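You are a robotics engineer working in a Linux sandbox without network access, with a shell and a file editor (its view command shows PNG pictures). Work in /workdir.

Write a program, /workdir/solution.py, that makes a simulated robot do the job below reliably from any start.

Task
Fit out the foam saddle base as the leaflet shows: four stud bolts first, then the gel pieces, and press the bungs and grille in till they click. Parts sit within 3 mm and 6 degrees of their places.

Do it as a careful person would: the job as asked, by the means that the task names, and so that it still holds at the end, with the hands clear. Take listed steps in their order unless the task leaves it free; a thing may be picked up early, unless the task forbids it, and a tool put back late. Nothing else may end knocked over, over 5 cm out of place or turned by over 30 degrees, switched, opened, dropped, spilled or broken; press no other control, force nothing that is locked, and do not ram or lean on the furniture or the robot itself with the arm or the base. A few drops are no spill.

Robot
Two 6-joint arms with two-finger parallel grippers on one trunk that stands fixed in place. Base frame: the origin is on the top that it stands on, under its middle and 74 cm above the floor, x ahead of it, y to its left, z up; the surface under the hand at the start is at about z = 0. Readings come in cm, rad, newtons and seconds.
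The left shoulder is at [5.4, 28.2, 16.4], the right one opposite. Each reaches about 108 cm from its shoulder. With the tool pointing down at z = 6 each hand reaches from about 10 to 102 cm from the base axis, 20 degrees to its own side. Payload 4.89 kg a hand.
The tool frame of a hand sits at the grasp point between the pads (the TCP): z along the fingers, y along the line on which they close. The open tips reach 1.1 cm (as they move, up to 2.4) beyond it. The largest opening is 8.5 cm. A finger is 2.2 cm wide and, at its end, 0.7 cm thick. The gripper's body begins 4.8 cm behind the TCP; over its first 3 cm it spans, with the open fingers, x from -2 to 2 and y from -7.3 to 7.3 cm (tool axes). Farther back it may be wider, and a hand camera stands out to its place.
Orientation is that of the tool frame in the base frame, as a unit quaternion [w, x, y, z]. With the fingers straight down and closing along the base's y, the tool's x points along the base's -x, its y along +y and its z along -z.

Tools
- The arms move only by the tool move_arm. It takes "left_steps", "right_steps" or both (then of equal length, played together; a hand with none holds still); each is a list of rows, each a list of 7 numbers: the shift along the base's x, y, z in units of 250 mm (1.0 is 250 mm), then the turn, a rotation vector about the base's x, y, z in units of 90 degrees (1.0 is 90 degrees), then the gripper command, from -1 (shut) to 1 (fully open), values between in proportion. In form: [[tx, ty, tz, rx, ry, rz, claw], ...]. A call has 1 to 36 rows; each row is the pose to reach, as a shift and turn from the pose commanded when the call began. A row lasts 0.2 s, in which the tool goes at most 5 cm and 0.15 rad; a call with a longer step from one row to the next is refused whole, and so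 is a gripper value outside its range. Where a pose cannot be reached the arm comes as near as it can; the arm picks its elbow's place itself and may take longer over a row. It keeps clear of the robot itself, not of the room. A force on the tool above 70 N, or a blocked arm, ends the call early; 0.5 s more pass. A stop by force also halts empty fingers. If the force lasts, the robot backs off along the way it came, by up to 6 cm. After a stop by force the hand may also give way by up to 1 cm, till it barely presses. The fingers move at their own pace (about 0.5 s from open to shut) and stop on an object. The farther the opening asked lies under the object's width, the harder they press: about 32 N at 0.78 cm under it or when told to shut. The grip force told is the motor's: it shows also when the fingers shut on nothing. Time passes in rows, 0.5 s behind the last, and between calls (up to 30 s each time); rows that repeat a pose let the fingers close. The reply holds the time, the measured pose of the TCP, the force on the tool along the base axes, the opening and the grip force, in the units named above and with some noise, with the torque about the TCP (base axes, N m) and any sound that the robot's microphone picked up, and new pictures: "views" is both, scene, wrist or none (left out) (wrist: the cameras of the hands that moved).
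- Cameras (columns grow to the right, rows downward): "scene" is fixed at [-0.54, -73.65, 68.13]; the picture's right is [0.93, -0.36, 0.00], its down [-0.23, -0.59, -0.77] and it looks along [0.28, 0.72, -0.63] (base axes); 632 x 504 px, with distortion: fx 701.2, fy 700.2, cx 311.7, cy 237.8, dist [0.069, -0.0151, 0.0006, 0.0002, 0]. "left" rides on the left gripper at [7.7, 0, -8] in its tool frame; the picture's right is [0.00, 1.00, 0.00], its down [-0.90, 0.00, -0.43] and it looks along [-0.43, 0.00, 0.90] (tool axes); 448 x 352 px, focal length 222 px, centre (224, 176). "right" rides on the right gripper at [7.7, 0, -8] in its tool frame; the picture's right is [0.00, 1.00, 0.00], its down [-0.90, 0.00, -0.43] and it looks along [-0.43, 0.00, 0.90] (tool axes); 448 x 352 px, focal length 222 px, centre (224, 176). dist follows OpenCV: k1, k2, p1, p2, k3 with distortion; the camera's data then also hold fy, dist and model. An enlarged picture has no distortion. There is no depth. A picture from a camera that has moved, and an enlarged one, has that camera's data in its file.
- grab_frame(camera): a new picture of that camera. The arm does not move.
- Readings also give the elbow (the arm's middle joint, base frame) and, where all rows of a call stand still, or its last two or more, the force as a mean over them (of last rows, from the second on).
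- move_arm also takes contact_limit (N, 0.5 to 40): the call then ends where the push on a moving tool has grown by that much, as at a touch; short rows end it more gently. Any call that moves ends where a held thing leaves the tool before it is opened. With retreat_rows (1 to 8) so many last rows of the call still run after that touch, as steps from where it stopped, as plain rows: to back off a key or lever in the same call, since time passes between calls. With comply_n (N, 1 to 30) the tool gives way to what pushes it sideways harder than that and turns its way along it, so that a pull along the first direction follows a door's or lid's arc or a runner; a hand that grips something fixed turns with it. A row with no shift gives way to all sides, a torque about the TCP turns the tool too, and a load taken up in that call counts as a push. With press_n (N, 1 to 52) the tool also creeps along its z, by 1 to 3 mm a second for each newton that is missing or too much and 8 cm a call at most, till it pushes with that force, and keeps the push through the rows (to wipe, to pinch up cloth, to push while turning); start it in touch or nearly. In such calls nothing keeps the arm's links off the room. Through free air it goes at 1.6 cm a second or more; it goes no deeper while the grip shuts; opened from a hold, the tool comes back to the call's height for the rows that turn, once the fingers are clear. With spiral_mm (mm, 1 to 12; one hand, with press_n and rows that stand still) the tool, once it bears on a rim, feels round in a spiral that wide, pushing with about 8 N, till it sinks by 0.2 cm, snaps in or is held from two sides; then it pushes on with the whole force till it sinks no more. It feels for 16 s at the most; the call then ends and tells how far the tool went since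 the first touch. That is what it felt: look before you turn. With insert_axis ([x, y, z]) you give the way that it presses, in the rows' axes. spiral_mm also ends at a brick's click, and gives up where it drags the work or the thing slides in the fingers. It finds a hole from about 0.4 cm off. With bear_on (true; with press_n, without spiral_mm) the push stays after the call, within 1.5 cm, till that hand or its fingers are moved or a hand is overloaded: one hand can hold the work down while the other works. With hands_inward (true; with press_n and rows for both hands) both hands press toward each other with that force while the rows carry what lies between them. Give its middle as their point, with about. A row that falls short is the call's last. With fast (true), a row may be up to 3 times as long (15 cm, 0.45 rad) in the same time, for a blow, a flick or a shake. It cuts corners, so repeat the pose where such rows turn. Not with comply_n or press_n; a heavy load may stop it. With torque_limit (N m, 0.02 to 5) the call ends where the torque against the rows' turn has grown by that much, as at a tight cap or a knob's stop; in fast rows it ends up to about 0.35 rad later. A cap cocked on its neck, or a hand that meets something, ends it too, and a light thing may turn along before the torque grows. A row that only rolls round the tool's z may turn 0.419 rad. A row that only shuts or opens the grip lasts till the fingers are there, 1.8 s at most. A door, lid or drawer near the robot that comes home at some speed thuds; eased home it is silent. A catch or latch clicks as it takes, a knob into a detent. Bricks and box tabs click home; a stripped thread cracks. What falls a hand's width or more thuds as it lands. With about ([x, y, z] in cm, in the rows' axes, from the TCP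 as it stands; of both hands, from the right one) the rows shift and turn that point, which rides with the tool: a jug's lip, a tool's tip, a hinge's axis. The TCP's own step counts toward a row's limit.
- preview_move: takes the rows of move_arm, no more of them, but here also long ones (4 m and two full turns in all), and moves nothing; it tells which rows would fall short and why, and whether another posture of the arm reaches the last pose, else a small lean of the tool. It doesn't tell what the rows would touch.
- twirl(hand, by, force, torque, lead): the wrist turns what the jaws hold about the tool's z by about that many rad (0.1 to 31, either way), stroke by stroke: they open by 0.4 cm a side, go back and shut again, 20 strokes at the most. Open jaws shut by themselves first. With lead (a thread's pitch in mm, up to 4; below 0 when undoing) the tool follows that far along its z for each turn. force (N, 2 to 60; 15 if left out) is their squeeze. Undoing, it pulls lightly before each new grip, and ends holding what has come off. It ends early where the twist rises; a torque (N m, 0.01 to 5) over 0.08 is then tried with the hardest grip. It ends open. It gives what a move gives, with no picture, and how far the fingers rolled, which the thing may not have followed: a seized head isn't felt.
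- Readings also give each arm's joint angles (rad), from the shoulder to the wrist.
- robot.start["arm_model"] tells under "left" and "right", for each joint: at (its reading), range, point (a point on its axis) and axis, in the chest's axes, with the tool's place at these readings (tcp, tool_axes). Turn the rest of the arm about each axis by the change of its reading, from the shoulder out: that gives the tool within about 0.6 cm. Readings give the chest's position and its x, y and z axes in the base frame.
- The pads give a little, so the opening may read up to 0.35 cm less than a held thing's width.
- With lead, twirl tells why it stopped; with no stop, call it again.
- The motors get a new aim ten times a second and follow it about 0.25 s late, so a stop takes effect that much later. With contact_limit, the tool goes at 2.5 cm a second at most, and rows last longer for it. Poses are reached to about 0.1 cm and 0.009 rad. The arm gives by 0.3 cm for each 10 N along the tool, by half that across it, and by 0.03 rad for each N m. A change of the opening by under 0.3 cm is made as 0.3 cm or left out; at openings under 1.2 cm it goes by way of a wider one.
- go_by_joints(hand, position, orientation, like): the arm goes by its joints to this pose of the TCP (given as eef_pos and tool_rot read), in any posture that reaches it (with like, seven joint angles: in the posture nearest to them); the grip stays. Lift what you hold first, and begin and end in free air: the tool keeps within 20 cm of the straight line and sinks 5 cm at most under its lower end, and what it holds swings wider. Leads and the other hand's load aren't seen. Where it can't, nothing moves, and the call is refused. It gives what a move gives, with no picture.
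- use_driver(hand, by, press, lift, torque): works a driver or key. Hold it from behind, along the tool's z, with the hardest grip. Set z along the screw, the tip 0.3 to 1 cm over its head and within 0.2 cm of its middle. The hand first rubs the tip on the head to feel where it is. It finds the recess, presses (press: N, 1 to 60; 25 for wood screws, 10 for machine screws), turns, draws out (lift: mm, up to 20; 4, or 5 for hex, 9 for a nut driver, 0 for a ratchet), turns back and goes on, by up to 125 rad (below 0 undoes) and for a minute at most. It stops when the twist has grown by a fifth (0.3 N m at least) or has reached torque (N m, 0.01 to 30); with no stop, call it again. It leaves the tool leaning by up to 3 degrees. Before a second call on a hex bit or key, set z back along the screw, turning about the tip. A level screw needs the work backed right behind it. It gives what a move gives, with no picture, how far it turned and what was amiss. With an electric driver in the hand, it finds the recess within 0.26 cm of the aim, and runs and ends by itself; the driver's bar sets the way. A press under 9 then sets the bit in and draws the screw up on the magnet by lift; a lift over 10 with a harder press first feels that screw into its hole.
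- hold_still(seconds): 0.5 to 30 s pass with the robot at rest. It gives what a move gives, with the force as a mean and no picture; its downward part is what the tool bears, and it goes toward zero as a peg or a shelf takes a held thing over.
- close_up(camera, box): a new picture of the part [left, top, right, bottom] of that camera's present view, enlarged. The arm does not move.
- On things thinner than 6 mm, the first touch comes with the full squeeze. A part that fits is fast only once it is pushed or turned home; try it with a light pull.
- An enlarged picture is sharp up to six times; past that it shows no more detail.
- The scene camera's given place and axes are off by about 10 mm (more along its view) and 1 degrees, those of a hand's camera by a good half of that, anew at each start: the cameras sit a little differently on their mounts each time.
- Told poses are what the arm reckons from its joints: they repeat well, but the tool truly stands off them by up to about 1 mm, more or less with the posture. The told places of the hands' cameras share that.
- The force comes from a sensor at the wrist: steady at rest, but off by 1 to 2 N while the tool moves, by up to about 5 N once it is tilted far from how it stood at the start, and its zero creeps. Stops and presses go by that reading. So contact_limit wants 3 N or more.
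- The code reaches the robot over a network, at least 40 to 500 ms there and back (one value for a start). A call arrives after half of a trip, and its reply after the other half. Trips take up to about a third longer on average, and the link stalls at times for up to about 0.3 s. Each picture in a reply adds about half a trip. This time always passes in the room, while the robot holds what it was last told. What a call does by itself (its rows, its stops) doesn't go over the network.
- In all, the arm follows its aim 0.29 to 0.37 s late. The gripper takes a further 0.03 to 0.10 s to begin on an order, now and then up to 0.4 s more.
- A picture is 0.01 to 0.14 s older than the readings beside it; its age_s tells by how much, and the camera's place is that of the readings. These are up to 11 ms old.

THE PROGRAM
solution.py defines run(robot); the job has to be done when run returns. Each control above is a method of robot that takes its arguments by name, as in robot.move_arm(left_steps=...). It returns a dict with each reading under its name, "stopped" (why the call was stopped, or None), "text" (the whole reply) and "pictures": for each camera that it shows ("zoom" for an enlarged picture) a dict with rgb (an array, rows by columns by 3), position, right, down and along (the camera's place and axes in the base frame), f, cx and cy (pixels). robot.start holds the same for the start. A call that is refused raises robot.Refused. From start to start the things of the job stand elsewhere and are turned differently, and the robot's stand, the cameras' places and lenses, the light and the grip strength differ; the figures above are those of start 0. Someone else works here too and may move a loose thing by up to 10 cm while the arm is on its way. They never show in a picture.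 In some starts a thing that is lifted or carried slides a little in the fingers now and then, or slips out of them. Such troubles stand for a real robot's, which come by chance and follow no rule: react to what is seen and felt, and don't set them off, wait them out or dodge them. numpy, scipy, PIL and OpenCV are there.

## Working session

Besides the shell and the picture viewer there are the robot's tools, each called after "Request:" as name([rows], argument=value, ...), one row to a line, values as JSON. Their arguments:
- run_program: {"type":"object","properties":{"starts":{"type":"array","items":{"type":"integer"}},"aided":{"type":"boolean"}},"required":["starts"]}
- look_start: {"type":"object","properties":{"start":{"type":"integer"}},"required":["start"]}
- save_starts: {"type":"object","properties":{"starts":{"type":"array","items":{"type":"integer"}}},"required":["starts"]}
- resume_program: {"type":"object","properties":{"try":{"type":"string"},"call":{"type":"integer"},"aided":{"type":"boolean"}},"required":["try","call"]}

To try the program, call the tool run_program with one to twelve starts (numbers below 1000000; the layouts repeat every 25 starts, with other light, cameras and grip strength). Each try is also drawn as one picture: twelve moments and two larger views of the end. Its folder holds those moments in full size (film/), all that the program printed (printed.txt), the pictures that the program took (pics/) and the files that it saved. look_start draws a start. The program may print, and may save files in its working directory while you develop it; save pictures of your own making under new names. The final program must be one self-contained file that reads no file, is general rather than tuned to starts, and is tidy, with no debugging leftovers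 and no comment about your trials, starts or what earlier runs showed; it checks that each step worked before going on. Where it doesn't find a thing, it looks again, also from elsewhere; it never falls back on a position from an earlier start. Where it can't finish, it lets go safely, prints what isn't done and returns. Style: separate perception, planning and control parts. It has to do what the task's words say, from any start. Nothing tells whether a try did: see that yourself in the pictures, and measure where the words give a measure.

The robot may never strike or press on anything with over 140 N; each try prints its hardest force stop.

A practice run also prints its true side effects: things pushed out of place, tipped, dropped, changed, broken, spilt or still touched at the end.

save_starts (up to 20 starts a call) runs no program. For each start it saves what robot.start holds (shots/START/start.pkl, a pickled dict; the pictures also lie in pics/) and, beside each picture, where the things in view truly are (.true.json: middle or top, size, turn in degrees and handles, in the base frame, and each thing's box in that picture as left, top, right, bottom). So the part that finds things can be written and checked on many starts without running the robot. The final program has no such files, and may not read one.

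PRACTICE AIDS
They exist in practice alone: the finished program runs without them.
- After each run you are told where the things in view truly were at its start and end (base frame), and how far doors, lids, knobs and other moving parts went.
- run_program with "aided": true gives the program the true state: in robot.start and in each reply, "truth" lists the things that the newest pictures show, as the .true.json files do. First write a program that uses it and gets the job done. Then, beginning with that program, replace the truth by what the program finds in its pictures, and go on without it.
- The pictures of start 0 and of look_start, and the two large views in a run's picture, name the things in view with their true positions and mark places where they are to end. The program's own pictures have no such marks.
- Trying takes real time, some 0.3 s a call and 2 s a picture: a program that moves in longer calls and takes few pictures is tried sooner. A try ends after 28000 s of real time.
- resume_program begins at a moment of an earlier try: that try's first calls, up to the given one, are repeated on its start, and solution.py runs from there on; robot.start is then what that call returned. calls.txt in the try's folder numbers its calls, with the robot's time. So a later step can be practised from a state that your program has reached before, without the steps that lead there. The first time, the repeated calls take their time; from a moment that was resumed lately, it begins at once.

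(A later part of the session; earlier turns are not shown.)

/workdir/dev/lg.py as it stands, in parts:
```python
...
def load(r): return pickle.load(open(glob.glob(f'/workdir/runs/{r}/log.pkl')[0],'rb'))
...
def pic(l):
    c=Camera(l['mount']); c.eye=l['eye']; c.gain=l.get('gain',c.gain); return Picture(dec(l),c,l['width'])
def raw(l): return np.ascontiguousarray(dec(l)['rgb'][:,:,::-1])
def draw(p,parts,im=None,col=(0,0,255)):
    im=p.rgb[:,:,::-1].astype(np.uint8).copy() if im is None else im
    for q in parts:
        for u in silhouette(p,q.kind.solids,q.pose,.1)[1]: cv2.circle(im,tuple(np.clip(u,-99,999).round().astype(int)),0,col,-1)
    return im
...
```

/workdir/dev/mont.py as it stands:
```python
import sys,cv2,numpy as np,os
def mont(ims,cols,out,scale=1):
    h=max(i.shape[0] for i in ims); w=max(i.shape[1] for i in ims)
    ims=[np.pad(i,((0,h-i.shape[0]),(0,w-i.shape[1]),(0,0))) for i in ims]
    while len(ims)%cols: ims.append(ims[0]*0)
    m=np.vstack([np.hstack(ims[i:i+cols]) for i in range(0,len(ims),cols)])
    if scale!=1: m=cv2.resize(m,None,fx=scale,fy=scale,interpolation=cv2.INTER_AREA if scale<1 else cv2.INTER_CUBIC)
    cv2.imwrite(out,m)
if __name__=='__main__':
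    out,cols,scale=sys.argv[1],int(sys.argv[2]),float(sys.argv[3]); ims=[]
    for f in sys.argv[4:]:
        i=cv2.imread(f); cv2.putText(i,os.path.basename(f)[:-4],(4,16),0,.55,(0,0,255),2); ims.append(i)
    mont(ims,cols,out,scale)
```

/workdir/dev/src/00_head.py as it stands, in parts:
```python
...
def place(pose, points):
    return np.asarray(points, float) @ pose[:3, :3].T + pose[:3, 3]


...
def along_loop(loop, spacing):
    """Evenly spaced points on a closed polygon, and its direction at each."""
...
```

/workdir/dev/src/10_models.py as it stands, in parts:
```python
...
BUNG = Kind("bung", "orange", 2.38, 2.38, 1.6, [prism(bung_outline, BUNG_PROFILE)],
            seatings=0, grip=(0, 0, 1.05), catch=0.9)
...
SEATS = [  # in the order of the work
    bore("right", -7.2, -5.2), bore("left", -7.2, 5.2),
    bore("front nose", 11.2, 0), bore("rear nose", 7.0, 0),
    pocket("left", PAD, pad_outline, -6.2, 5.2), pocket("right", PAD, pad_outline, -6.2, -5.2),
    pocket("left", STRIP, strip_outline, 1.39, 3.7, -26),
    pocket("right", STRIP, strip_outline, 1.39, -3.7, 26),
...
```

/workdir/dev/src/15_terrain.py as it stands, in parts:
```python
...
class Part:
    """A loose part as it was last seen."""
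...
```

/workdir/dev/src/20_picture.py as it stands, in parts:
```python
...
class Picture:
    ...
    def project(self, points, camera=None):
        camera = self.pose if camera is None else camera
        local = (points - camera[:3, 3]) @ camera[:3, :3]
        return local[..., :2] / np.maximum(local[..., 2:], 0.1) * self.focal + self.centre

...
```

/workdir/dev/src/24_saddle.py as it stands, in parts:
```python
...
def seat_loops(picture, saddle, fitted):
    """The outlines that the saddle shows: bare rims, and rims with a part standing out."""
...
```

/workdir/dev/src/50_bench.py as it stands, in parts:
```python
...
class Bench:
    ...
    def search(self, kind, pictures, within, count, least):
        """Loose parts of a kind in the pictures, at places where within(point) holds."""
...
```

```bash
cd /workdir && cat dev/tail_r.py; grep -A1 "== front bung\|== rear bung" runs/024_start{144,145,146,153}/events.txt | grep call; sed -n '/front bung/,/rear bung/p' runs/024_start145/events.txt | grep -B3 -A3 "seated" | cut -c1-130 | tail -12; cd dev; python3 - <<'E'
from lg import *
I=[]
for r,ii in (('024_start144',(76,77,78)),('024_start145',(80,81,82))):
    L=load(r)
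    for i in ii:
        l=L[i]; p=pic(l); im=raw(l).copy(); s=L[ii[0]]['saddle']
        if 'hold' in l: draw(p,[Part(BUNG,l['pose'])],im,(0,255,0))
        for loop in seat_loops(p,s,SEATS[:8]):
            for u in p.project(place(s,along_loop(loop,.15)[0])): cv2.circle(im,tuple(np.clip(u,-99,999).round().astype(int)),0,(0,0,255),-1)
        I.append(im)
mont(I,3,'/tmp/a.png')
E
```

```text
_binit=Bench.__init__
def _init(b,robot):
    robot.n=STATE.get('call',0)
    st=dict(robot.start); st.update(robot.hold_still(seconds=.5)); st['pictures']={n:robot.grab_frame(camera=n)['pictures'][n] for n in ('left','right')}
    robot.start=st; _binit(b,robot)
    for a,c in zip(b.arms,STATE['cams']): a.camera.mount,a.camera.eye,a.camera.gain=map(np.array,c); a.opening=a.width
    b.arm=b.arms[STATE['arm']]; b.saddle=np.array(STATE['saddle']); b.fitted=[SEATS[i] for i in STATE['fitted']]
    b.loose=[Part(KINDS[k],np.array(p),q) for k,p,q in STATE['loose']]
Bench.__init__=_init; Bench.prepare=lambda b:None
runs/024_start144/events.txt- 532.3  71   -- call 308
runs/024_start144/events.txt-1350.5 149   -- call 715
runs/024_start145/events.txt- 618.9  75   -- call 330
runs/024_start145/events.txt-1376.0 130   -- call 677
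runs/024_start146/events.txt- 703.4  75   -- call 342
runs/024_start146/events.txt- 869.4  94   -- call 423
runs/024_start153/events.txt- 558.0  73   -- call 327
runs/024_start153/events.txt- 620.7  80   -- call 362
1333.3 127   held q0.92 [-0.16  0.14  0.01] [-0.2  0.1 -1.3] err[ 0.03  0.13 -0.08] tilt0
1347.7 129   held q0.89 [-0.03  0.16  0.02] [ 0.6  0.3 -1.5] err[ 0.01  0.13 -0.07] tilt0
1354.6 129      play {'contact_limit': 26} dz1.80 z9.94 [ 0. -3.  0.] stopped in row 16 (left hand): the force on the to heard: sn
1361.5 130   seated True err[ 0.06  0.08 -0.  ] tilt1
1373.5 130      play {'contact_limit': 26} dz1.81 z10.51 [ 1. -1.  1.] stopped in row 10 (left hand): the force on the to
1376.0 130 == rear bung
```

View /tmp/a.png

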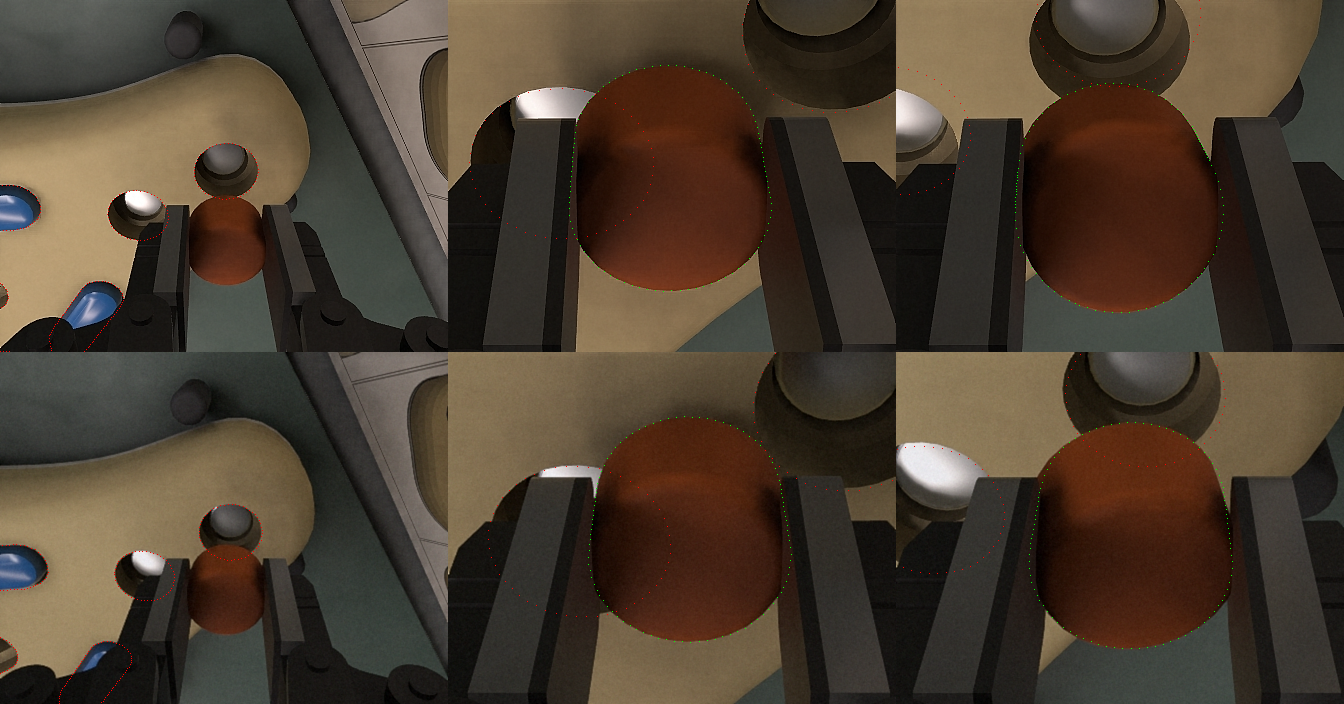

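```bash
cd /workdir && for r in runs/017_* runs/019_*; do sed -n '/front bung/,/vent gr/p' $r/events.txt | python3 -c "
import sys,re
L=sys.stdin.read().split('\n'); o=[]
for a,b in zip(L,L[1:]):
    if 'seated' in b and 'seated' not in a:
        m=re.search(r'dz(\S+) z\S+ \[(.*?)\]',a); e=re.search(r'err\[(.*?)\] (tilt\d+)',b)
        o.append('%s F(%s)->%s %s'%(m[1] if m else 'free',','.join(x.rstrip('.') for x in m[2].split()) if m else '',','.join(e[1].split()) if e else 'none',e[2] if e else ''))
print('$r'[9:],' | '.join(o))"; done; cat dev/tail_e.py | head -40; cat runs/020_start107/printed.txt | head -50
```

```text
start0 free F()->0.1,0.01,-0.9 tilt2 | 0.53 F(-1,0,0)->0.07,0.08,-0.91 tilt3
start1 0.42 F(1,1,-1)->0.13,0.01,-0.9 tilt1 | 0.34 F(-0,1,-0)->0.18,0.02,-0.9 tilt3
start13 0.32 F(2,-0,2)->-0.01,-0.08,-0.9 tilt4 | 0.23 F(1,-0,1)->0.05,-0.12,-0.89 tilt2
start18 
start23 0.27 F(1,0,0)->0.09,-0.03,-0.9 tilt3 | free F()->-4.08,-0.09,0. tilt0 | 0.26 F(0,1,1)->-0.04,-0.04,-0.9 tilt2
start4 0.37 F(-0,-0,2)->-0.07,-0.16,-0.9 tilt3 | 0.25 F(-1,0,2)->-0.1,-0.15,-0.9 tilt5
start105 
start106 0.40 F(0,-0,0)->-0.03,0.11,-0.9 tilt1 | 0.52 F(1,-0,0)->-0.05,0.23,-0.4 tilt25
start107 0.60 F(0,0,0)->-6.45,-4.77,5.5 tilt66 | 0.32 F(-0,1,1)->-0.1,-0.11,-0.6 tilt62 | 0.33 F(0,0,2)->-0.05,-0.18,-0.5 tilt27
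start108 0.54 F(1,0,1)->-0.07,-0.24,-0.5 tilt25 | 0.61 F(0,0,1)->-0.09,-0.22,-0.5 tilt28
start109 free F()->-0.04,0.12,-0.9 tilt5 | free F()->-0.04,0.13,-0.9 tilt3
start110 free F()->0.06,0.08,-0.9 tilt4 | 0.39 F(-0,-0,0)->0.05,0.01,-0.9 tilt1
start111 0.50 F(0,-1,1)->6.17,-0.36,-1.4 tilt92 | free F()->-0.03,-0.05,0. tilt180 | 0.28 F(-0,0,2)->0.09,0.11,-0.89 tilt7
start112 0.47 F(-1,0,0)->0.06,-0.04,-0.9 tilt1 | free F()->0.04,0.02,-0.89 tilt5
start114 0.58 F(1,-1,1)->-0.2,0.2,-0.9 tilt7 | 0.42 F(2,-1,0)->-0.12,0.13,-0.6 tilt121 | free F()->-0.12,0.09,-0.6 tilt128 | 0.45 F(0,-0,-0)->-0.09,0.21,-0.4 tilt25 | 0.52 F(2,-1,0)->-4.27,0.21,0. tilt0 | free F()->-4.27,0.21,0. tilt0
start115 0.37 F(-1,0,1)->0.11,-0.05,-0.9 tilt1 | 0.42 F(-0,1,1)->0.09,0.04,-0.5 tilt28 | 0.53 F(-1,0,2)->0.14,-0.13,-0.41 tilt24
start116 0.48 F(-1,-0,0)->0.04,0.06,-0.9 tilt1 | 0.57 F(-1,-0,1)->1.1,1.55,-0.99 tilt180 | 0.63 F(-1,-1,1)->-0.02,0.05,0.01 tilt180
start18 0.91 F(-0,-0,1)->-0.01,-0.14,-0.5 tilt36 | 0.45 F(-2,1,1)->0.06,-0.13,-0.9 tilt1
def _peck(self,homes,short):
    arm=self.arm; home=homes[0]; arm.travel([shifted(home,Z*4),shifted(home,Z*1.4)],1)
    def show(t): print(t,'h %.2f'%(arm.pose[2,3]-home[2,3]),arm.reading('wrist_force').round(1),'w',arm.width,'clicks',arm.clicks)
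    show('short %.2f'%short)
    if self.seat is SEATS[8]:
        for h in (1,.8,.6,.4,.2,.1,.3,.5,.7,.9,1.1,1.4):
            arm.play([shifted(home,Z*h)]*4); show(h)
        print('slide',step_between(self.hold,inv(arm.pose)@fit_held(arm.look(self.kind.middle(arm.pose@self.hold),5),self.kind,self.hold).pose))
    arm.follow([shifted(home,Z*short)],.2,contact_limit=TOUCH); show('touch')
    c=arm.clicks
    for f in (10,15,20,32):
        arm.play([arm.aim]*6,press_n=f,insert_axis=[0,0,-1]); show('P%d'%f)
        if arm.clicks>c: break
    arm.play([arm.aim]*6,press_n=2,insert_axis=[0,0,-1]); show('P2'); arm.aim=arm.pose
    return True
Fitter.peck=_peck
def _run(robot):
    b=Bench(robot)
    for s in SEATS[8:10]: Fitter(b,s).fit()
short 0.01 h 1.45 [0.2 0.1 0.4] w 2.31 clicks 0
1 h 1.04 [-0.1 -0.1  0.3] w 2.31 clicks 0
0.8 h 0.95 [-1.1  0.6  3.9] w 2.31 clicks 0
0.6 h 0.95 [-1.5  1.2  8.1] w 2.31 clicks 0
0.4 h 0.94 [-2.7  2.2 12.3] w 2.31 clicks 0
0.2 h 0.51 [-0.8  0.   7.2] w 2.31 clicks 0
0.1 h 0.48 [-0.8  0.8  8. ] w 2.31 clicks 0
0.3 h 0.48 [0.  0.  3.5] w 2.31 clicks 0
0.5 h 0.55 [ 0.4 -0.1 -0.8] w 2.31 clicks 0
0.7 h 0.77 [0.  0.8 1. ] w 2.31 clicks 0
0.9 h 0.90 [ 0.3  0.2 -0.1] w 2.31 clicks 0
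1.1 h 1.08 [-0.2  0.4 -0.1] w 2.31 clicks 0
1.4 h 1.38 [-0.4  0.  -0.2] w 2.31 clicks 0
slide [-0.12  0.11 -0.01 -0.01  0.01  0.01]
touch h 0.53 [ 0.5 -0.4 -0.5] w 2.31 clicks 0
P10 h 0.40 [-2.4  2.1  9.7] w 2.31 clicks 0
P15 h -0.03 [-3.6  2.8 15.6] w 2.31 clicks 1
P2 h -0.03 [ 0.  -0.2  0.7] w 2.31 clicks 1
short 0.15 h 1.41 [0.4 0.5 1.2] w 2.31 clicks 1
touch h 0.88 [-0.1  0.3  1.4] w 2.31 clicks 1
P10 h 0.87 [-1.2  3.1 10.8] w 2.31 clicks 1
P15 h 0.33 [-1.7  7.9 12.8] w 2.31 clicks 1
P20 h 0.05 [-3.   9.3 20.1] w 2.31 clicks 2
P2 h 0.05 [0.2 4.9 2.7] w 2.31 clicks 2
t 807 cpu 4 pics 13 previews [0, 22]
```

```bash
cd /workdir; ls dev dev/src; wc -l dev/src/*
```

```text
dev:
build.sh
c1.py
cal.pkl
ed.py
ev.sh
fake.py
fit1.py
fit2.py
fit3.py
geo.py
lg.py
lib0.py
mont.py
resume.sh
shape.py
spy.py
src
state.py
survey.py
t10.py
t11.py
t2.py
t3.py
t4.py
t5.py
t6.py
t7.py
t8.py
t9.py
t_cal.py
t_sv.py
tail_a.py
tail_b.py
tail_c.py
tail_d.py
tail_e.py
tail_f.py
tail_g.py
tail_p.py
tail_r.py
tail_s.py
x1.npy

dev/src:
00_head.py
10_models.py
15_terrain.py
20_picture.py
22_edges.py
24_saddle.py
26_parts.py
28_checks.py
30_motion.py
32_grasps.py
40_arm.py
50_bench.py
52_job.py
  130 dev/src/00_head.py
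  166 dev/src/10_models.py
  118 dev/src/15_terrain.py
   68 dev/src/20_picture.py
  110 dev/src/22_edges.py
  133 dev/src/24_saddle.py
  259 dev/src/26_parts.py
   88 dev/src/28_checks.py
  146 dev/src/30_motion.py
  188 dev/src/32_grasps.py
  153 dev/src/40_arm.py
  210 dev/src/50_bench.py
  254 dev/src/52_job.py
 2023 total
```

```bash
cd /workdir; cat dev/src/52*
```

```text
ATTEMPTS, ROUNDS = 12, 3
APPROACH, HOVER, HOP = 3.0, 3.0, 0.4
HOME = 0.2      # a part this near to the floor of its pocket is right in
GEL_PRESS, CATCH_PRESS = 8, 26
PRESS_POINTS = [(0, 0), (0.3, 0), (-0.3, 0), (0, 0.3), (0, -0.3), (0, 0)]   # in lengths and widths
PECKS = [[(0, 0), (0, 0)], [(0, 0), *disc(0.12, 6)], [(0, 0), *disc(0.24, 8)], disc(0.38, 10)]


class Fitter:
    """Brings a part into one seat."""

    def __init__(self, bench, seat):
        self.bench, self.seat, self.kind = bench, seat, seat.kind
        self.hold = None        # the pose of the held part in the tool frame
        self.earlier_clicks = bench.clicks
        self.may_be_in = False  # a part has left the fingers near the seat
        self.setbacks = []      # the arm and the place of each attempt that failed

    @property
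    def arm(self):
        return self.bench.arm

    @property
    def clicked(self):
        return self.bench.clicks > self.earlier_clicks

    def grasp_choices(self, arm, part):
        """Grasps that let the part be fitted; after them, those that let it be turned or moved."""
        kind, linkage, terrain = self.kind, arm.linkage, self.bench.terrain(self.bench.besides(part), arm)
        for grasp in islice(grasps(linkage, part, terrain, fitting_holds(kind)), 40):
            if placements(linkage, self.seat, grasp, terrain):
                yield grasp
        for grasp in islice(grasps(linkage, part, terrain, turning_holds(kind)), 40):
            poses = set_downs(linkage, kind, grasp, turned_attitudes(kind, grasp.hold), terrain)
            if next(poses, None) is not None:
                yield replace(grasp, cost=grasp.cost + 5, fitting=False)
        for grasp in islice(grasps(linkage, part, terrain, pinches(part)), 30):
            yield replace(grasp, cost=20, fitting=False, give=grasp.width - 0.4)

    def choices(self):
        """Parts, each with an arm to take it and a likely yaw of the hand, best first.

        What lies on the saddle goes first.  What seems out of reach may yet get a closer look.
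        """
        ranked = []
        for part, arm in product(self.bench.spares(self.kind), self.bench.arms):
            grasp, offset = next(self.grasp_choices(arm, part), None), part.middle - arm.linkage.base
            cost, yaw = (grasp.cost, yaw_of(grasp.pose)) if grasp else (30 - norm(offset) / 10, bearing(offset))
            cost += sum(1 + (other is arm) for other, at in self.setbacks if norm(at - part.middle) < 2)
            cost += (arm is not self.arm) + 10 * max(0.5 - part.quality, 0)
            in_the_way = part.quality > CERTAIN and part.middle[2] > SADDLE_TOP - POCKET_DEPTH
            ranked.append((cost - 15 * in_the_way, (part, arm, yaw)))
        return cheapest_first(ranked)

    def pick(self, part):
        """Take hold of the part.  Returns the grasp in which it is held."""
        arm, terrain = self.arm, self.bench.terrain()
        for grasp in self.grasp_choices(arm, part):
            before = backed_off(grasp.pose, APPROACH)
            way = arm.route(before, terrain, [grasp.pose, shifted(grasp.pose, Z * APPROACH)])
            if way:
                break
        else:
            raise Trouble(f"the {arm.name} hand cannot get at the part")
        arm.opening = grasp.opening
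        arm.travel(way)
        if not still_there(arm.look(part.middle, self.kind.size + 3), part, self.bench.terrain([])):
            raise Trouble("the part is no longer where it was")
        grasp = self.take(grasp)
        self.bench.loose.remove(part)
        return grasp

    def take(self, grasp):
        """Close in on a grasp and shut the fingers.  Returns the grasp as it came out."""
        arm = self.arm
        if arm.follow([grasp.pose], 0.5, contact_limit=TOUCH):
            arm.set_opening(0)
        if not -grasp.give < arm.width - grasp.width < 0.3:
            arm.set_opening(grasp.opening)
            arm.travel([backed_off(grasp.pose, APPROACH)], 1)
            raise Trouble("the fingers did not close on the part")
        self.hold = shifted(grasp.hold, step_between(arm.pose, grasp.pose)[:3] * (1, 0, 1))
        arm.load = place(self.hold, self.kind.corners)
        return replace(grasp, hold=self.hold)

    def shorten_grip(self, goal):
        """Stand the held part on the saddle behind its seat, and take it again by its top."""
        arm, kind = self.arm, self.kind
        stand = self.bench.saddle @ shifted(goal, (-kind.length, 0, POCKET_DEPTH))
        arm.travel([shifted(stand @ inv(self.hold), Z)], 1)
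        arm.lower(self.bench.terrain())
        arm.release()
        grasp = self.take(top_grasp(kind, stand, straightened(arm.aim)[:3, :3]))
        arm.travel([shifted(arm.aim, Z * HOP)], 1)
        self.measure_hold(grasp)
        return grasp

    def measure_hold(self, grasp):
        """See how the part sits in the fingers now."""
        picture = self.arm.look(self.kind.middle(self.arm.pose @ grasp.hold), self.kind.size + 2)
        part = fit_held(picture, self.kind, grasp.hold)
        if part.quality > POSSIBLE:
            self.hold = inv(picture.tool) @ part.pose
            self.arm.load = place(self.hold, self.kind.corners)

    def insert(self, grasp):
        """Lower the held part into its recess, as far as the fingers allow, and let it go."""
        arm, bench, terrain, depth = self.arm, self.bench, self.bench.terrain(), -self.seat.pose[2, 3]
        for goal in placements(arm.linkage, self.seat, grasp, terrain):
            home = bench.saddle @ goal @ inv(grasp.hold)
            above = shifted(home, Z * (depth + HOVER))
            way = arm.route(straightened(above), terrain, [above, shifted(home, Z * self.kind.guided)])
            if way:
                break
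        else:
            raise Trouble(f"the {arm.name} hand cannot get at the seat")
        for offsets in PECKS:
            arm.travel(way)
            self.measure_hold(grasp)
            held = Part(self.kind, arm.pose @ self.hold)
            bench.track_saddle(place(bench.saddle @ goal, Z * depth), held.solids)
            if self.kind.caught_at_mouth and offsets is PECKS[0]:
                grasp = self.shorten_grip(goal)
                above = shifted(bench.saddle @ goal @ inv(grasp.hold), Z * (depth + HOVER))
            home = bench.saddle @ goal @ inv(self.hold)
            short = release_height(home, grasp.width, bench.terrain())
            if short > self.kind.guided + 0.15:
                raise Trouble("the part has slid too far in the fingers")
            if self.peck([shifted(home, above[:3, :3] @ (x, y, 0) * (1, 1, 0)) for x, y in offsets], short):
                return arm.let_go()
            way = [above, straightened(above)]
        raise Trouble("the part does not go in")

    def peck(self, homes, short):
        """Lower the tool toward each of these poses in turn, till the part enters its recess.

        A part that meets its catch at the very mouth would tip over if it were let go there,
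        so it is pressed through at once.
        """
        arm, height = self.arm, -self.seat.pose[2, 3]
        way = [shifted(homes[0], Z * (arm.aim[2, 3] - homes[0][2, 3]))]
        for home in homes:
            arm.travel(way + [shifted(home, Z * (height + HOP))], 1)
            if self.kind.caught_at_mouth:
                if arm.push(home, CATCH_PRESS) < HOME and not self.clicked:
                    raise Trouble("the part goes in without a click")
                entered = self.clicked
            else:
                free = arm.follow([shifted(home, Z * short)], 0.2, contact_limit=TOUCH)
                height = arm.pose[2, 3] - home[2, 3]
                entered = free or height < self.kind.guided
            if entered:
                return True
            way = [shifted(home, Z * (height + HOP))]
        return False

    def set_down(self, grasp):
        """Put the held part on the board, as nearly upright as the hand can turn it."""
        arm, terrain = self.arm, self.bench.terrain()
        self.measure_hold(grasp)
        attitudes = [*turned_attitudes(self.kind, self.hold), [grasp.pose[:3, :3]] * 2]
        poses = set_downs(arm.linkage, self.kind, replace(grasp, hold=self.hold), attitudes, terrain)
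        try:
            arm.reach(([shifted(pose, Z * APPROACH), pose] for pose in poses), terrain)
        finally:    # if the hand can't get there, the part is lowered right where it is
            if arm.holding:
                arm.lower(terrain)
                self.bench.note_laid(Part(self.kind, arm.pose @ self.hold, 0))
                arm.let_go()

    def bring(self, sighting, yaw):
        """Take a part to the seat; or, if it lies badly or does not go in, set it down anew."""
        grasp = self.pick(self.bench.examine(sighting, yaw))
        try:
            self.arm.travel([shifted(self.arm.aim, Z * APPROACH)], 1)
            if grasp.fitting:
                self.insert(grasp)
        finally:
            if self.arm.holding:
                self.set_down(grasp)

    def press(self):
        """Push the part down with the shut fingers.  Tells whether it is home then."""
        arm, terrain = self.arm, self.bench.terrain()
        arm.opening = 0
        for point in np.array(PRESS_POINTS) * (self.kind.length, self.kind.width):
            poses = press_poses(arm.linkage, self.seat, point, terrain)
            above, home = arm.reach([[backed_off(pose, APPROACH), pose] for pose in poses], terrain)
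            height = arm.push(home, CATCH_PRESS if self.kind.catch else GEL_PRESS)
            arm.travel([above], 1.5)
            if abs(height) < HOME and (self.clicked or not self.kind.catch):
                return True
        return False

    def attempt(self, number):
        """One go at the seat.  Tells whether it holds its part afterwards."""
        bench, choices = self.bench, [] if self.may_be_in else self.choices()
        if choices:
            sighting, arm, yaw = choices[0]
            self.setbacks.append((arm, sighting.middle))
            arm.parted_at = sighting.middle
            with self.reporting():
                bench.use(arm)
                self.bring(sighting, yaw)
            self.may_be_in = norm((arm.parted_at - (bench.saddle @ self.seat.pose)[:3, 3])[:2]) < 8
        if (self.may_be_in or not choices) and bench.inspect(self.seat):
            if self.kind is BOLT or self.press():
                return True
        self.may_be_in = False
        if choices and number % 4 < 3:
            bench.look_around(arm.parted_at)
        else:
            bench.look_everywhere(swerve=(-40, 25, 0)[number % 3])
        return False

    @contextmanager
    def reporting(self):
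        """Tell of a trouble and carry on."""
        try:
            yield
        except Trouble as trouble:
            print(f"{self.seat.name}: {trouble}; looking again")
            if isinstance(trouble, SaddleLost):
                self.bench.locate_saddle()

    def fit(self):
        for number in range(ATTEMPTS):
            with self.reporting():
                if self.attempt(number):
                    return self.bench.mark_fitted(self.seat)
        raise Trouble(f"the {self.seat.name} could not be fitted")


def fit_out(bench):
    bench.prepare()
    for _ in range(ROUNDS):
        for seat in bench.empty_seats:
            Fitter(bench, seat).fit()
        bench.review()
        if not bench.empty_seats:
            return
    raise Trouble("parts do not stay in their seats")


def run(robot):
    bench = Bench(robot)
    try:
        fit_out(bench)
        print("All parts are fitted.")
    except Trouble as trouble:
        undone = [seat.name for seat in bench.empty_seats] + ["final check"]
        print(f"Stopped: {trouble}.  Not done: {', '.join(undone)}.")
    with suppress(Trouble):
        bench.park()
```

```bash
cd /workdir; cat dev/src/00* dev/src/10* dev/src/15*
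```

```text
"""Fit out the foam saddle base: stud bolts, gel pads and strips, then bungs and grille.

Lengths are in cm, angles in rad, forces in N.  Poses are 4 x 4 matrices in the base frame.
The file has five parts: geometry, models, perception, planning and control.
"""
from contextlib import contextmanager, suppress
from dataclasses import dataclass, replace
from functools import lru_cache
from itertools import chain, islice, product

import cv2
import numpy as np
from numpy.linalg import inv, norm
from scipy.spatial.transform import Rotation

# ======================================================================================
# Geometry
# ======================================================================================

X, Y, Z = np.eye(3)
DOWN = np.diag([-1.0, 1.0, -1.0])  # the tool pointing down, camera toward the robot


def turn(vector):
    return cv2.Rodrigues(np.asarray(vector, float))[0]


def turn_vector(rotation):
    return Rotation.from_matrix(rotation).as_rotvec()


def turn_between(a, b):
    """The shortest rotation that takes the unit vector a to b."""
    axis = np.cross(a, b)
    return turn(axis / max(norm(axis), 1e-9) * np.arctan2(norm(axis), a @ b))


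def frame(rotation=np.eye(3), position=(0.0, 0.0, 0.0)):
    pose = np.eye(4)
    pose[:3, :3], pose[:3, 3] = rotation, position
    return pose


def flat(x, y, z, yaw=0.0):
    return frame(turn(Z * yaw), (x, y, z))


def shifted(pose, shift):
    return frame(pose[:3, :3], pose[:3, 3] + shift)


def nudged(pose, step):
    """The pose after a shift step[:3] and a turn step[3:], both in its own axes."""
    return pose @ frame(turn(step[3:]), step[:3])


def step_between(a, b):
    """The step for which nudged(a, step) is b."""
    change = inv(a) @ b
    return np.r_[change[:3, 3], turn_vector(change[:3, :3])]


def place(pose, points):
    return np.asarray(points, float) @ pose[:3, :3].T + pose[:3, 3]


def unit(vectors):
    return vectors / np.maximum(norm(vectors, axis=-1, keepdims=True), 1e-9)


def wrap(angle):
    return (angle + np.pi) % (2 * np.pi) - np.pi


def bearing(vector):
    return np.arctan2(vector[1], vector[0])


def angle_between(a, b):
    return np.arccos(np.clip(a @ b, -1, 1))


def cheapest_first(ranked):
    """The options of these (cost, option) pairs in order, without the impossible ones."""
    return [option for cost, option in sorted(ranked, key=lambda pair: pair[0]) if cost < np.inf]


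def egg(half_length, half_width, taper, corners):
    t = np.arange(corners) * 2 * np.pi / corners
    return np.c_[half_length * np.cos(t), half_width * np.sin(t) * (1 - taper * np.cos(t))]


def disc(radius, corners=32):
    return egg(radius, radius, 0, corners)


def stadium(length, width):
    t = np.linspace(-np.pi / 2, np.pi / 2, 9)
    end = np.c_[length - width + width * np.cos(t), width * np.sin(t)] / 2
    return np.r_[end, -end]


def rectangle(x0, x1, y0, y1):
    return np.array([[x0, y0], [x1, y0], [x1, y1], [x0, y1]], float)


def at_height(outline, z):
    return np.c_[outline, np.full(len(outline), z)]


def box_points(xs, ys, zs, pitch):
    """Points about `pitch` apart on the faces of a box."""
    spans = np.array([xs, ys, zs], float)
    axes = [np.linspace(a, b, int(np.ceil(abs(b - a) / pitch)) + 1) for a, b in spans]
    grid = np.stack(np.meshgrid(*axes), -1).reshape(-1, 3)
    return grid[(np.isclose(grid, spans[:, 0]) | np.isclose(grid, spans[:, 1])).any(1)]


def along_loop(loop, spacing):
    """Evenly spaced points on a closed polygon, and its direction at each."""
    sides = np.roll(loop, -1, 0) - loop
    lengths = norm(sides, axis=1)
    ends = np.cumsum(lengths)
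    count = int(ends[-1] / spacing) + 1
    at = (np.arange(count) + 0.5) / count * ends[-1]
    side = np.searchsorted(ends, at)
    direction = unit(sides[side])
    return loop[side] + direction * (at - ends[side] + lengths[side])[:, None], direction


# ======================================================================================
# Models: the kit, the work board and the hand
# ======================================================================================

@dataclass(eq=False)
class Kind:
    """A sort of part.  Its frame is in the middle of its underside, x along it, z up."""
    name: str
    colour: str
    length: float
    width: float
    height: float
    solids: list          # convex pieces, as corner points
    seatings: int         # ways round that it fits its seat; 0 if it is round
    grip: tuple           # the point that is to lie between the fingers
    guided: float = 0.75  # its recess guides it from this far above its place
    catch: float = 0.0    # it stops this far above its place until it is pressed to a click
    marks: tuple = ()     # outlines that show on its top alone

    @property
    def size(self):
        return max(self.length, self.height)

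    @property
    def caught_at_mouth(self):
        return self.catch > self.guided

    @property
    def corners(self):
        return np.vstack(self.solids)

    @property
    def core(self):
        """Points well inside it."""
        return np.vstack([0.6 * solid[::3] + 0.4 * solid.mean(0) for solid in self.solids])

    def face(self, height):
        return self.corners[self.corners[:, 2] == height]

    def middle(self, pose):
        return place(pose, Z * self.height / 2)


def prism(outline, profile):
    """Corners of a solid whose outline(inset) is stacked at the (height, inset) pairs."""
    return np.vstack([at_height(outline(inset), z) for z, inset in profile])


def pad_outline(inset):
    return egg(3.8 - inset, 2.5 - inset, 0.18, 20)


def strip_outline(inset):
    return stadium(5.3 - 2 * inset, 1.9 - 2 * inset)


def grille_outline(inset):
    return stadium(6.5 - 2 * inset, 2.1 - 2 * inset)


def bung_outline(inset):
    return disc(1.19 - inset)


GEL_PROFILE = [(0, 0.14), (0.15, 0), (1.2, 0), (1.49, 0.12), (1.6, 0.4)]
BUNG_PROFILE = [(0, 0.14), (0.15, 0), (1.48, 0), (1.565, 0.035), (1.6, 0.12)]
GRILLE_PROFILE = [(0, 0.15), (0.15, 0), (1.56, 0), (1.6, 0.04)]
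GRILLE_SLOTS = [at_height(rectangle(x - 0.14, x + 0.14, -0.59, 0.59), 1.6)
                for x in np.linspace(-2.11, 2.11, 8)]
SHANK_WIDTH, BOLT_REST_TILT = 0.596, 81   # the latter in degrees, when it lies
BOLT_HEAD = prism(disc, [(4.0, 0.86), (4.03, 0.893), (4.61, 0.893), (4.7, 0.8)])
BOLT_SHANK = prism(disc, [(0, 0.19), (0.1, SHANK_WIDTH / 2), (4.1, SHANK_WIDTH / 2)])

BOLT = Kind("stud bolt", "metal", 1.8, 1.8, 4.7, [BOLT_HEAD, BOLT_SHANK],
            seatings=0, grip=(0, 0, 4.35), guided=3.4)
PAD = Kind("large gel pad", "blue", 7.6, 5.0, 1.6, [prism(pad_outline, GEL_PROFILE)],
           seatings=1, grip=(-0.6, 0, 1.05))
STRIP = Kind("slim gel strip", "blue", 5.3, 1.9, 1.6, [prism(strip_outline, GEL_PROFILE)],
             seatings=2, grip=(0, 0, 1.05))
BUNG = Kind("bung", "orange", 2.38, 2.38, 1.6, [prism(bung_outline, BUNG_PROFILE)],
            seatings=0, grip=(0, 0, 1.05), catch=0.9)
GRILLE = Kind("grille", "black", 6.5, 2.1, 1.6, [prism(grille_outline, GRILLE_PROFILE)],
              seatings=2, grip=(0, 0, 1.2), catch=0.1, marks=GRILLE_SLOTS)
KINDS = [BOLT, PAD, STRIP, BUNG, GRILLE]

# The saddle frame lies in the flat top of the base, with x toward its nose.  The board frame
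# is where the saddle frame is as long as the base lies midway between the board's pegs.
SADDLE_TOP, BOARD_TOP = 7.5, 1.2                   # over the table
POCKET_DEPTH, BORE_DEPTH, PLAY = 1.0, 1.9, 0.07
BORE_RADIUS = 0.96
FOAM_TINT = np.array([1.176, 1.054, 0.77])


@dataclass(eq=False)
class Seat:
    """Where a part belongs, and the rim of its recess, in the saddle frame."""
    name: str
    kind: Kind
    pose: np.ndarray
    rim: np.ndarray

    def covers(self, other):
        return other is not self and other.kind is BOLT and norm((self.pose - other.pose)[:2, 3]) < 2


def bore(where, x, y):
    return Seat(f"{where} {BOLT.name}", BOLT, flat(x, y, -BORE_DEPTH - BOLT_HEAD[:, 2].min()),
                at_height(disc(BORE_RADIUS) + (x, y), -POCKET_DEPTH))


def pocket(where, kind, outline, x, y, degrees=0):
    pose = flat(x, y, -POCKET_DEPTH, np.radians(degrees))
    return Seat(f"{where} {kind.name}", kind, pose,
                place(pose, at_height(outline(-PLAY), POCKET_DEPTH)))


SEATS = [  # in the order of the work
    bore("right", -7.2, -5.2), bore("left", -7.2, 5.2),
    bore("front nose", 11.2, 0), bore("rear nose", 7.0, 0),
    pocket("left", PAD, pad_outline, -6.2, 5.2), pocket("right", PAD, pad_outline, -6.2, -5.2),
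    pocket("left", STRIP, strip_outline, 1.39, 3.7, -26),
    pocket("right", STRIP, strip_outline, 1.39, -3.7, 26),
    pocket("front", BUNG, bung_outline, 11.2, 0), pocket("rear", BUNG, bung_outline, 7.0, 0),
    pocket("vent", GRILLE, grille_outline, -3.9, 0)]

SADDLE_SIDE = np.array([(-12.3, 3.0), (-11.8, 6.0), (-10.5, 8.3), (-8.5, 9.9), (-6.0, 10.45),
                        (-3.5, 9.9), (-1.0, 8.7), (2.0, 6.8), (5.0, 5.2), (8.0, 4.3),
                        (11.0, 3.8), (13.0, 3.1), (14.2, 2.0), (14.75, 0.7)])
SADDLE_OUTLINE = np.r_[SADDLE_SIDE, SADDLE_SIDE[::-1] * (1, -1)]
BOARD_OUTLINE = rectangle(-15.5, 16.5, -31, 31)
RACK_OUTLINE, RACK_TOP = rectangle(-13.5, -3.5, 16.5, 26.5), 3.5
PEGS = [(x, side * y) for x, y in [(-11.6, 8.8), (-0.6, 9.6), (11.4, 4.6)] for side in (1, -1)]
PEG_RADIUS, PEG_TOP = 0.75, 4.6
LEAFLET_FOOT, LEAFLET_SLOPE, LEAFLET_TOP = 18.4, 1.75, 27.0
WALL_OUTLINE, WALL_TOP = rectangle(35, 50, -75, 75), 200.0
TABLE_MIDDLE = np.array([30.0, 2.0, SADDLE_TOP])
OPEN_SPACE = 42.0   # up to this far ahead the hand is clear of the wall however it is turned

UPPER_ARM, FOREARM, WRIST_OFFSET, WRIST_LENGTH, HAND_LENGTH = 42.5, 39.2, 13.4, 10.0, 24.2
LINK_RADIUS, PLINTH_RADIUS, PLINTH_TOP = 6.5, 9.2, 28.0
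TRUNK = [at_height(rectangle(-13, 8, -4.5, 4.5), 10), at_height(rectangle(-13, 0, -2.5, 2.5), 60)]
FULL_OPENING, FINGER_HALF_WIDTH = 8.5, 1.1
RELEASE = 0.8   # how much wider than a part the fingers open to let it go
CAMERA_TILT = np.radians(25.48)
CAMERA_MOUNT = frame(turn(-Y * CAMERA_TILT) @ turn(Z * np.pi / 2), (7.68, 0, -8.0))


def tip_reach(opening):
    """How far the finger tips stand beyond the TCP; they swing on parallel links."""
    return np.sqrt(5.75 ** 2 - (opening / 2 - 0.55) ** 2) - 3.3


def finger_boxes(opening):
    """The fingers as boxes (x span, y span, z span) in the tool frame, tips first."""
    tip, half = tip_reach(opening), opening / 2
    shapes = [(FINGER_HALF_WIDTH, half, half + 0.75, tip - 1.7, tip),
              (FINGER_HALF_WIDTH, half, half + 1.6, tip - 3.8, tip - 1.7),
              (2.0, half, min(half + 4.5, 7.3), -4.8, tip - 3.8),
              (2.0, 0, 7.3, -8.0, -4.8)]
    return [((-x, x), (side * y0, side * y1), (z0, z1))
            for x, y0, y1, z0, z1 in shapes for side in (1, -1)]


BODY_BOXES = [((-4.2, 4.2), (-4.8, 4.8), (-29, -7.8)), ((4.2, 10.5), (-2.6, 2.6), (-14, -6.8))]


@dataclass(eq=False)
class Part:
    """A loose part as it was last seen."""
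    kind: Kind
    pose: np.ndarray
    quality: float = 1.0

    @property
    def middle(self):
        return self.kind.middle(self.pose)

    @property
    def solids(self):
        return [place(self.pose, solid) for solid in self.kind.solids]

    @property
    def upright(self):
        return self.pose[2, 2] > 0.8

    def facing(self, way):
        """The same outline in space, with that face as its top which looks this way."""
        if self.pose[:3, 2] @ way > 0:
            return self
        return replace(self, pose=self.pose @ frame(turn(X * np.pi), Z * self.kind.height))

    def overlaps(self, other):
        mine, theirs = (place(p.pose, np.linspace((0, 0, 0.5), p.kind.grip, 5)) for p in (self, other))
        reach = 0.7 if self.kind is BOLT else 0.8 * self.kind.width
        return norm(mine[:, None] - theirs, axis=2).min() < reach or norm(mine[-1] - theirs[-1]) < 1.5


LEVELS = (SADDLE_TOP, SADDLE_TOP - POCKET_DEPTH, RACK_TOP, BOARD_TOP, 0.0)


class Terrain:
    """A height map of the table with the board, the saddle, the leaflet and given solids."""
    PITCH, CORNER, CELLS = 0.1, np.array([-50.0, -75.0]), (1500, 1000)

    def __init__(self, board, saddle, solids=()):
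        self.board, self.to_board, self.saddle = board, inv(board), saddle
        self.map = np.zeros(self.CELLS, np.float32)
        ahead = self.CORNER[0] + self.PITCH * np.arange(self.CELLS[1]) - LEAFLET_FOOT
        self.raise_to(rectangle(LEAFLET_FOOT, 50, -36, 36), 1.0)
        self.map *= np.clip(1 + ahead * LEAFLET_SLOPE, 0, LEAFLET_TOP).astype(np.float32)
        self.raise_to(WALL_OUTLINE, WALL_TOP)
        self.raise_to(BOARD_OUTLINE, BOARD_TOP)
        self.raise_to(RACK_OUTLINE, RACK_TOP)
        for peg in PEGS:
            self.raise_to(disc(PEG_RADIUS) + peg, PEG_TOP)
        crept = self.to_board @ saddle
        self.raise_to(place(crept, at_height(SADDLE_OUTLINE, 0)), SADDLE_TOP)
        for seat in SEATS:
            cv2.fillPoly(self.map, [self.cells(place(crept, seat.rim))], SADDLE_TOP - POCKET_DEPTH)
        for solid in solids:
            outline = cv2.convexHull(place(self.to_board, solid)[:, :2].astype(np.float32))
            self.raise_to(outline[:, 0], solid[:, 2].max())
        self.widened = {0: self.map}

    @classmethod
    def unseen(cls):
        """The table before it has been looked at: the leaflet might stand anywhere."""
        terrain = cls(np.eye(4), np.eye(4))
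        terrain.map[:] = LEAFLET_TOP
        return terrain

    def cells(self, local):
        cells = ((local[..., :2] - self.CORNER) / self.PITCH).round().astype(np.int32)
        return np.clip(cells, 0, np.array(self.CELLS[::-1], np.int32) - 1)

    def raise_to(self, outline, z):
        cells = self.cells(outline)
        (left, top), (right, bottom) = cells.min(0), cells.max(0) + 1
        patch = self.map[top:bottom, left:right]
        shape = cv2.fillPoly(np.zeros_like(patch), [cells - cells.min(0)], float(z))
        np.maximum(patch, shape, out=patch)

    def height(self, points, radius=0):
        """The greatest height within a radius of each point."""
        if radius not in self.widened:
            size = 2 * round(radius / self.PITCH) + 1
            brush = cv2.getStructuringElement(cv2.MORPH_ELLIPSE, (size, size))
            self.widened[radius] = cv2.dilate(self.map, brush)
        cells = self.cells(place(self.to_board, points))
        return self.widened[radius][cells[..., 1], cells[..., 0]]

    def clearance(self, points, radius=0):
        return (points[..., 2] - self.height(points, radius)).min()

    def bears(self, part):
        """Whether a part could rest where it seems to be: neither sunk in nor afloat."""
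        core = place(part.pose, part.kind.core)
        return ((core[:, 2] > self.height(core) - 0.1).mean() > 0.6
                and self.clearance(np.vstack(part.solids), 0.2) < 0.7)

    def hides(self, points, camera):
        """Which points cannot be seen from the camera's position."""
        steps = np.array([0.1, 0.7, 1.5, 2.5, 4, 6, 9, 13])[:, None, None]
        way = points + unit(camera - points) * steps
        return (way[..., 2] < self.height(way) - 0.25).any(0)

    def in_work_area(self, point):
        x, y, _ = place(self.to_board, point)
        return (-40 < x < LEAFLET_FOOT + (12 if abs(y) > 36 else 0.5) and abs(y) < 58
                and self.height(point) < SADDLE_TOP + 4)

    def levels_near(self, point):
        heights = self.height(point + at_height(np.r_[disc(1.5), disc(4)], 0))
        return [level for level in LEVELS if (abs(heights - level) < 0.05).any()]

    def under(self, picture, pixel, lift):
        """The point on a pixel's ray that lies `lift` over the terrain."""
        for level in LEVELS:
            point = picture.on_level(pixel, level + lift)[0]
            if self.height(point) > level - 0.05:
                break
        return point
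```

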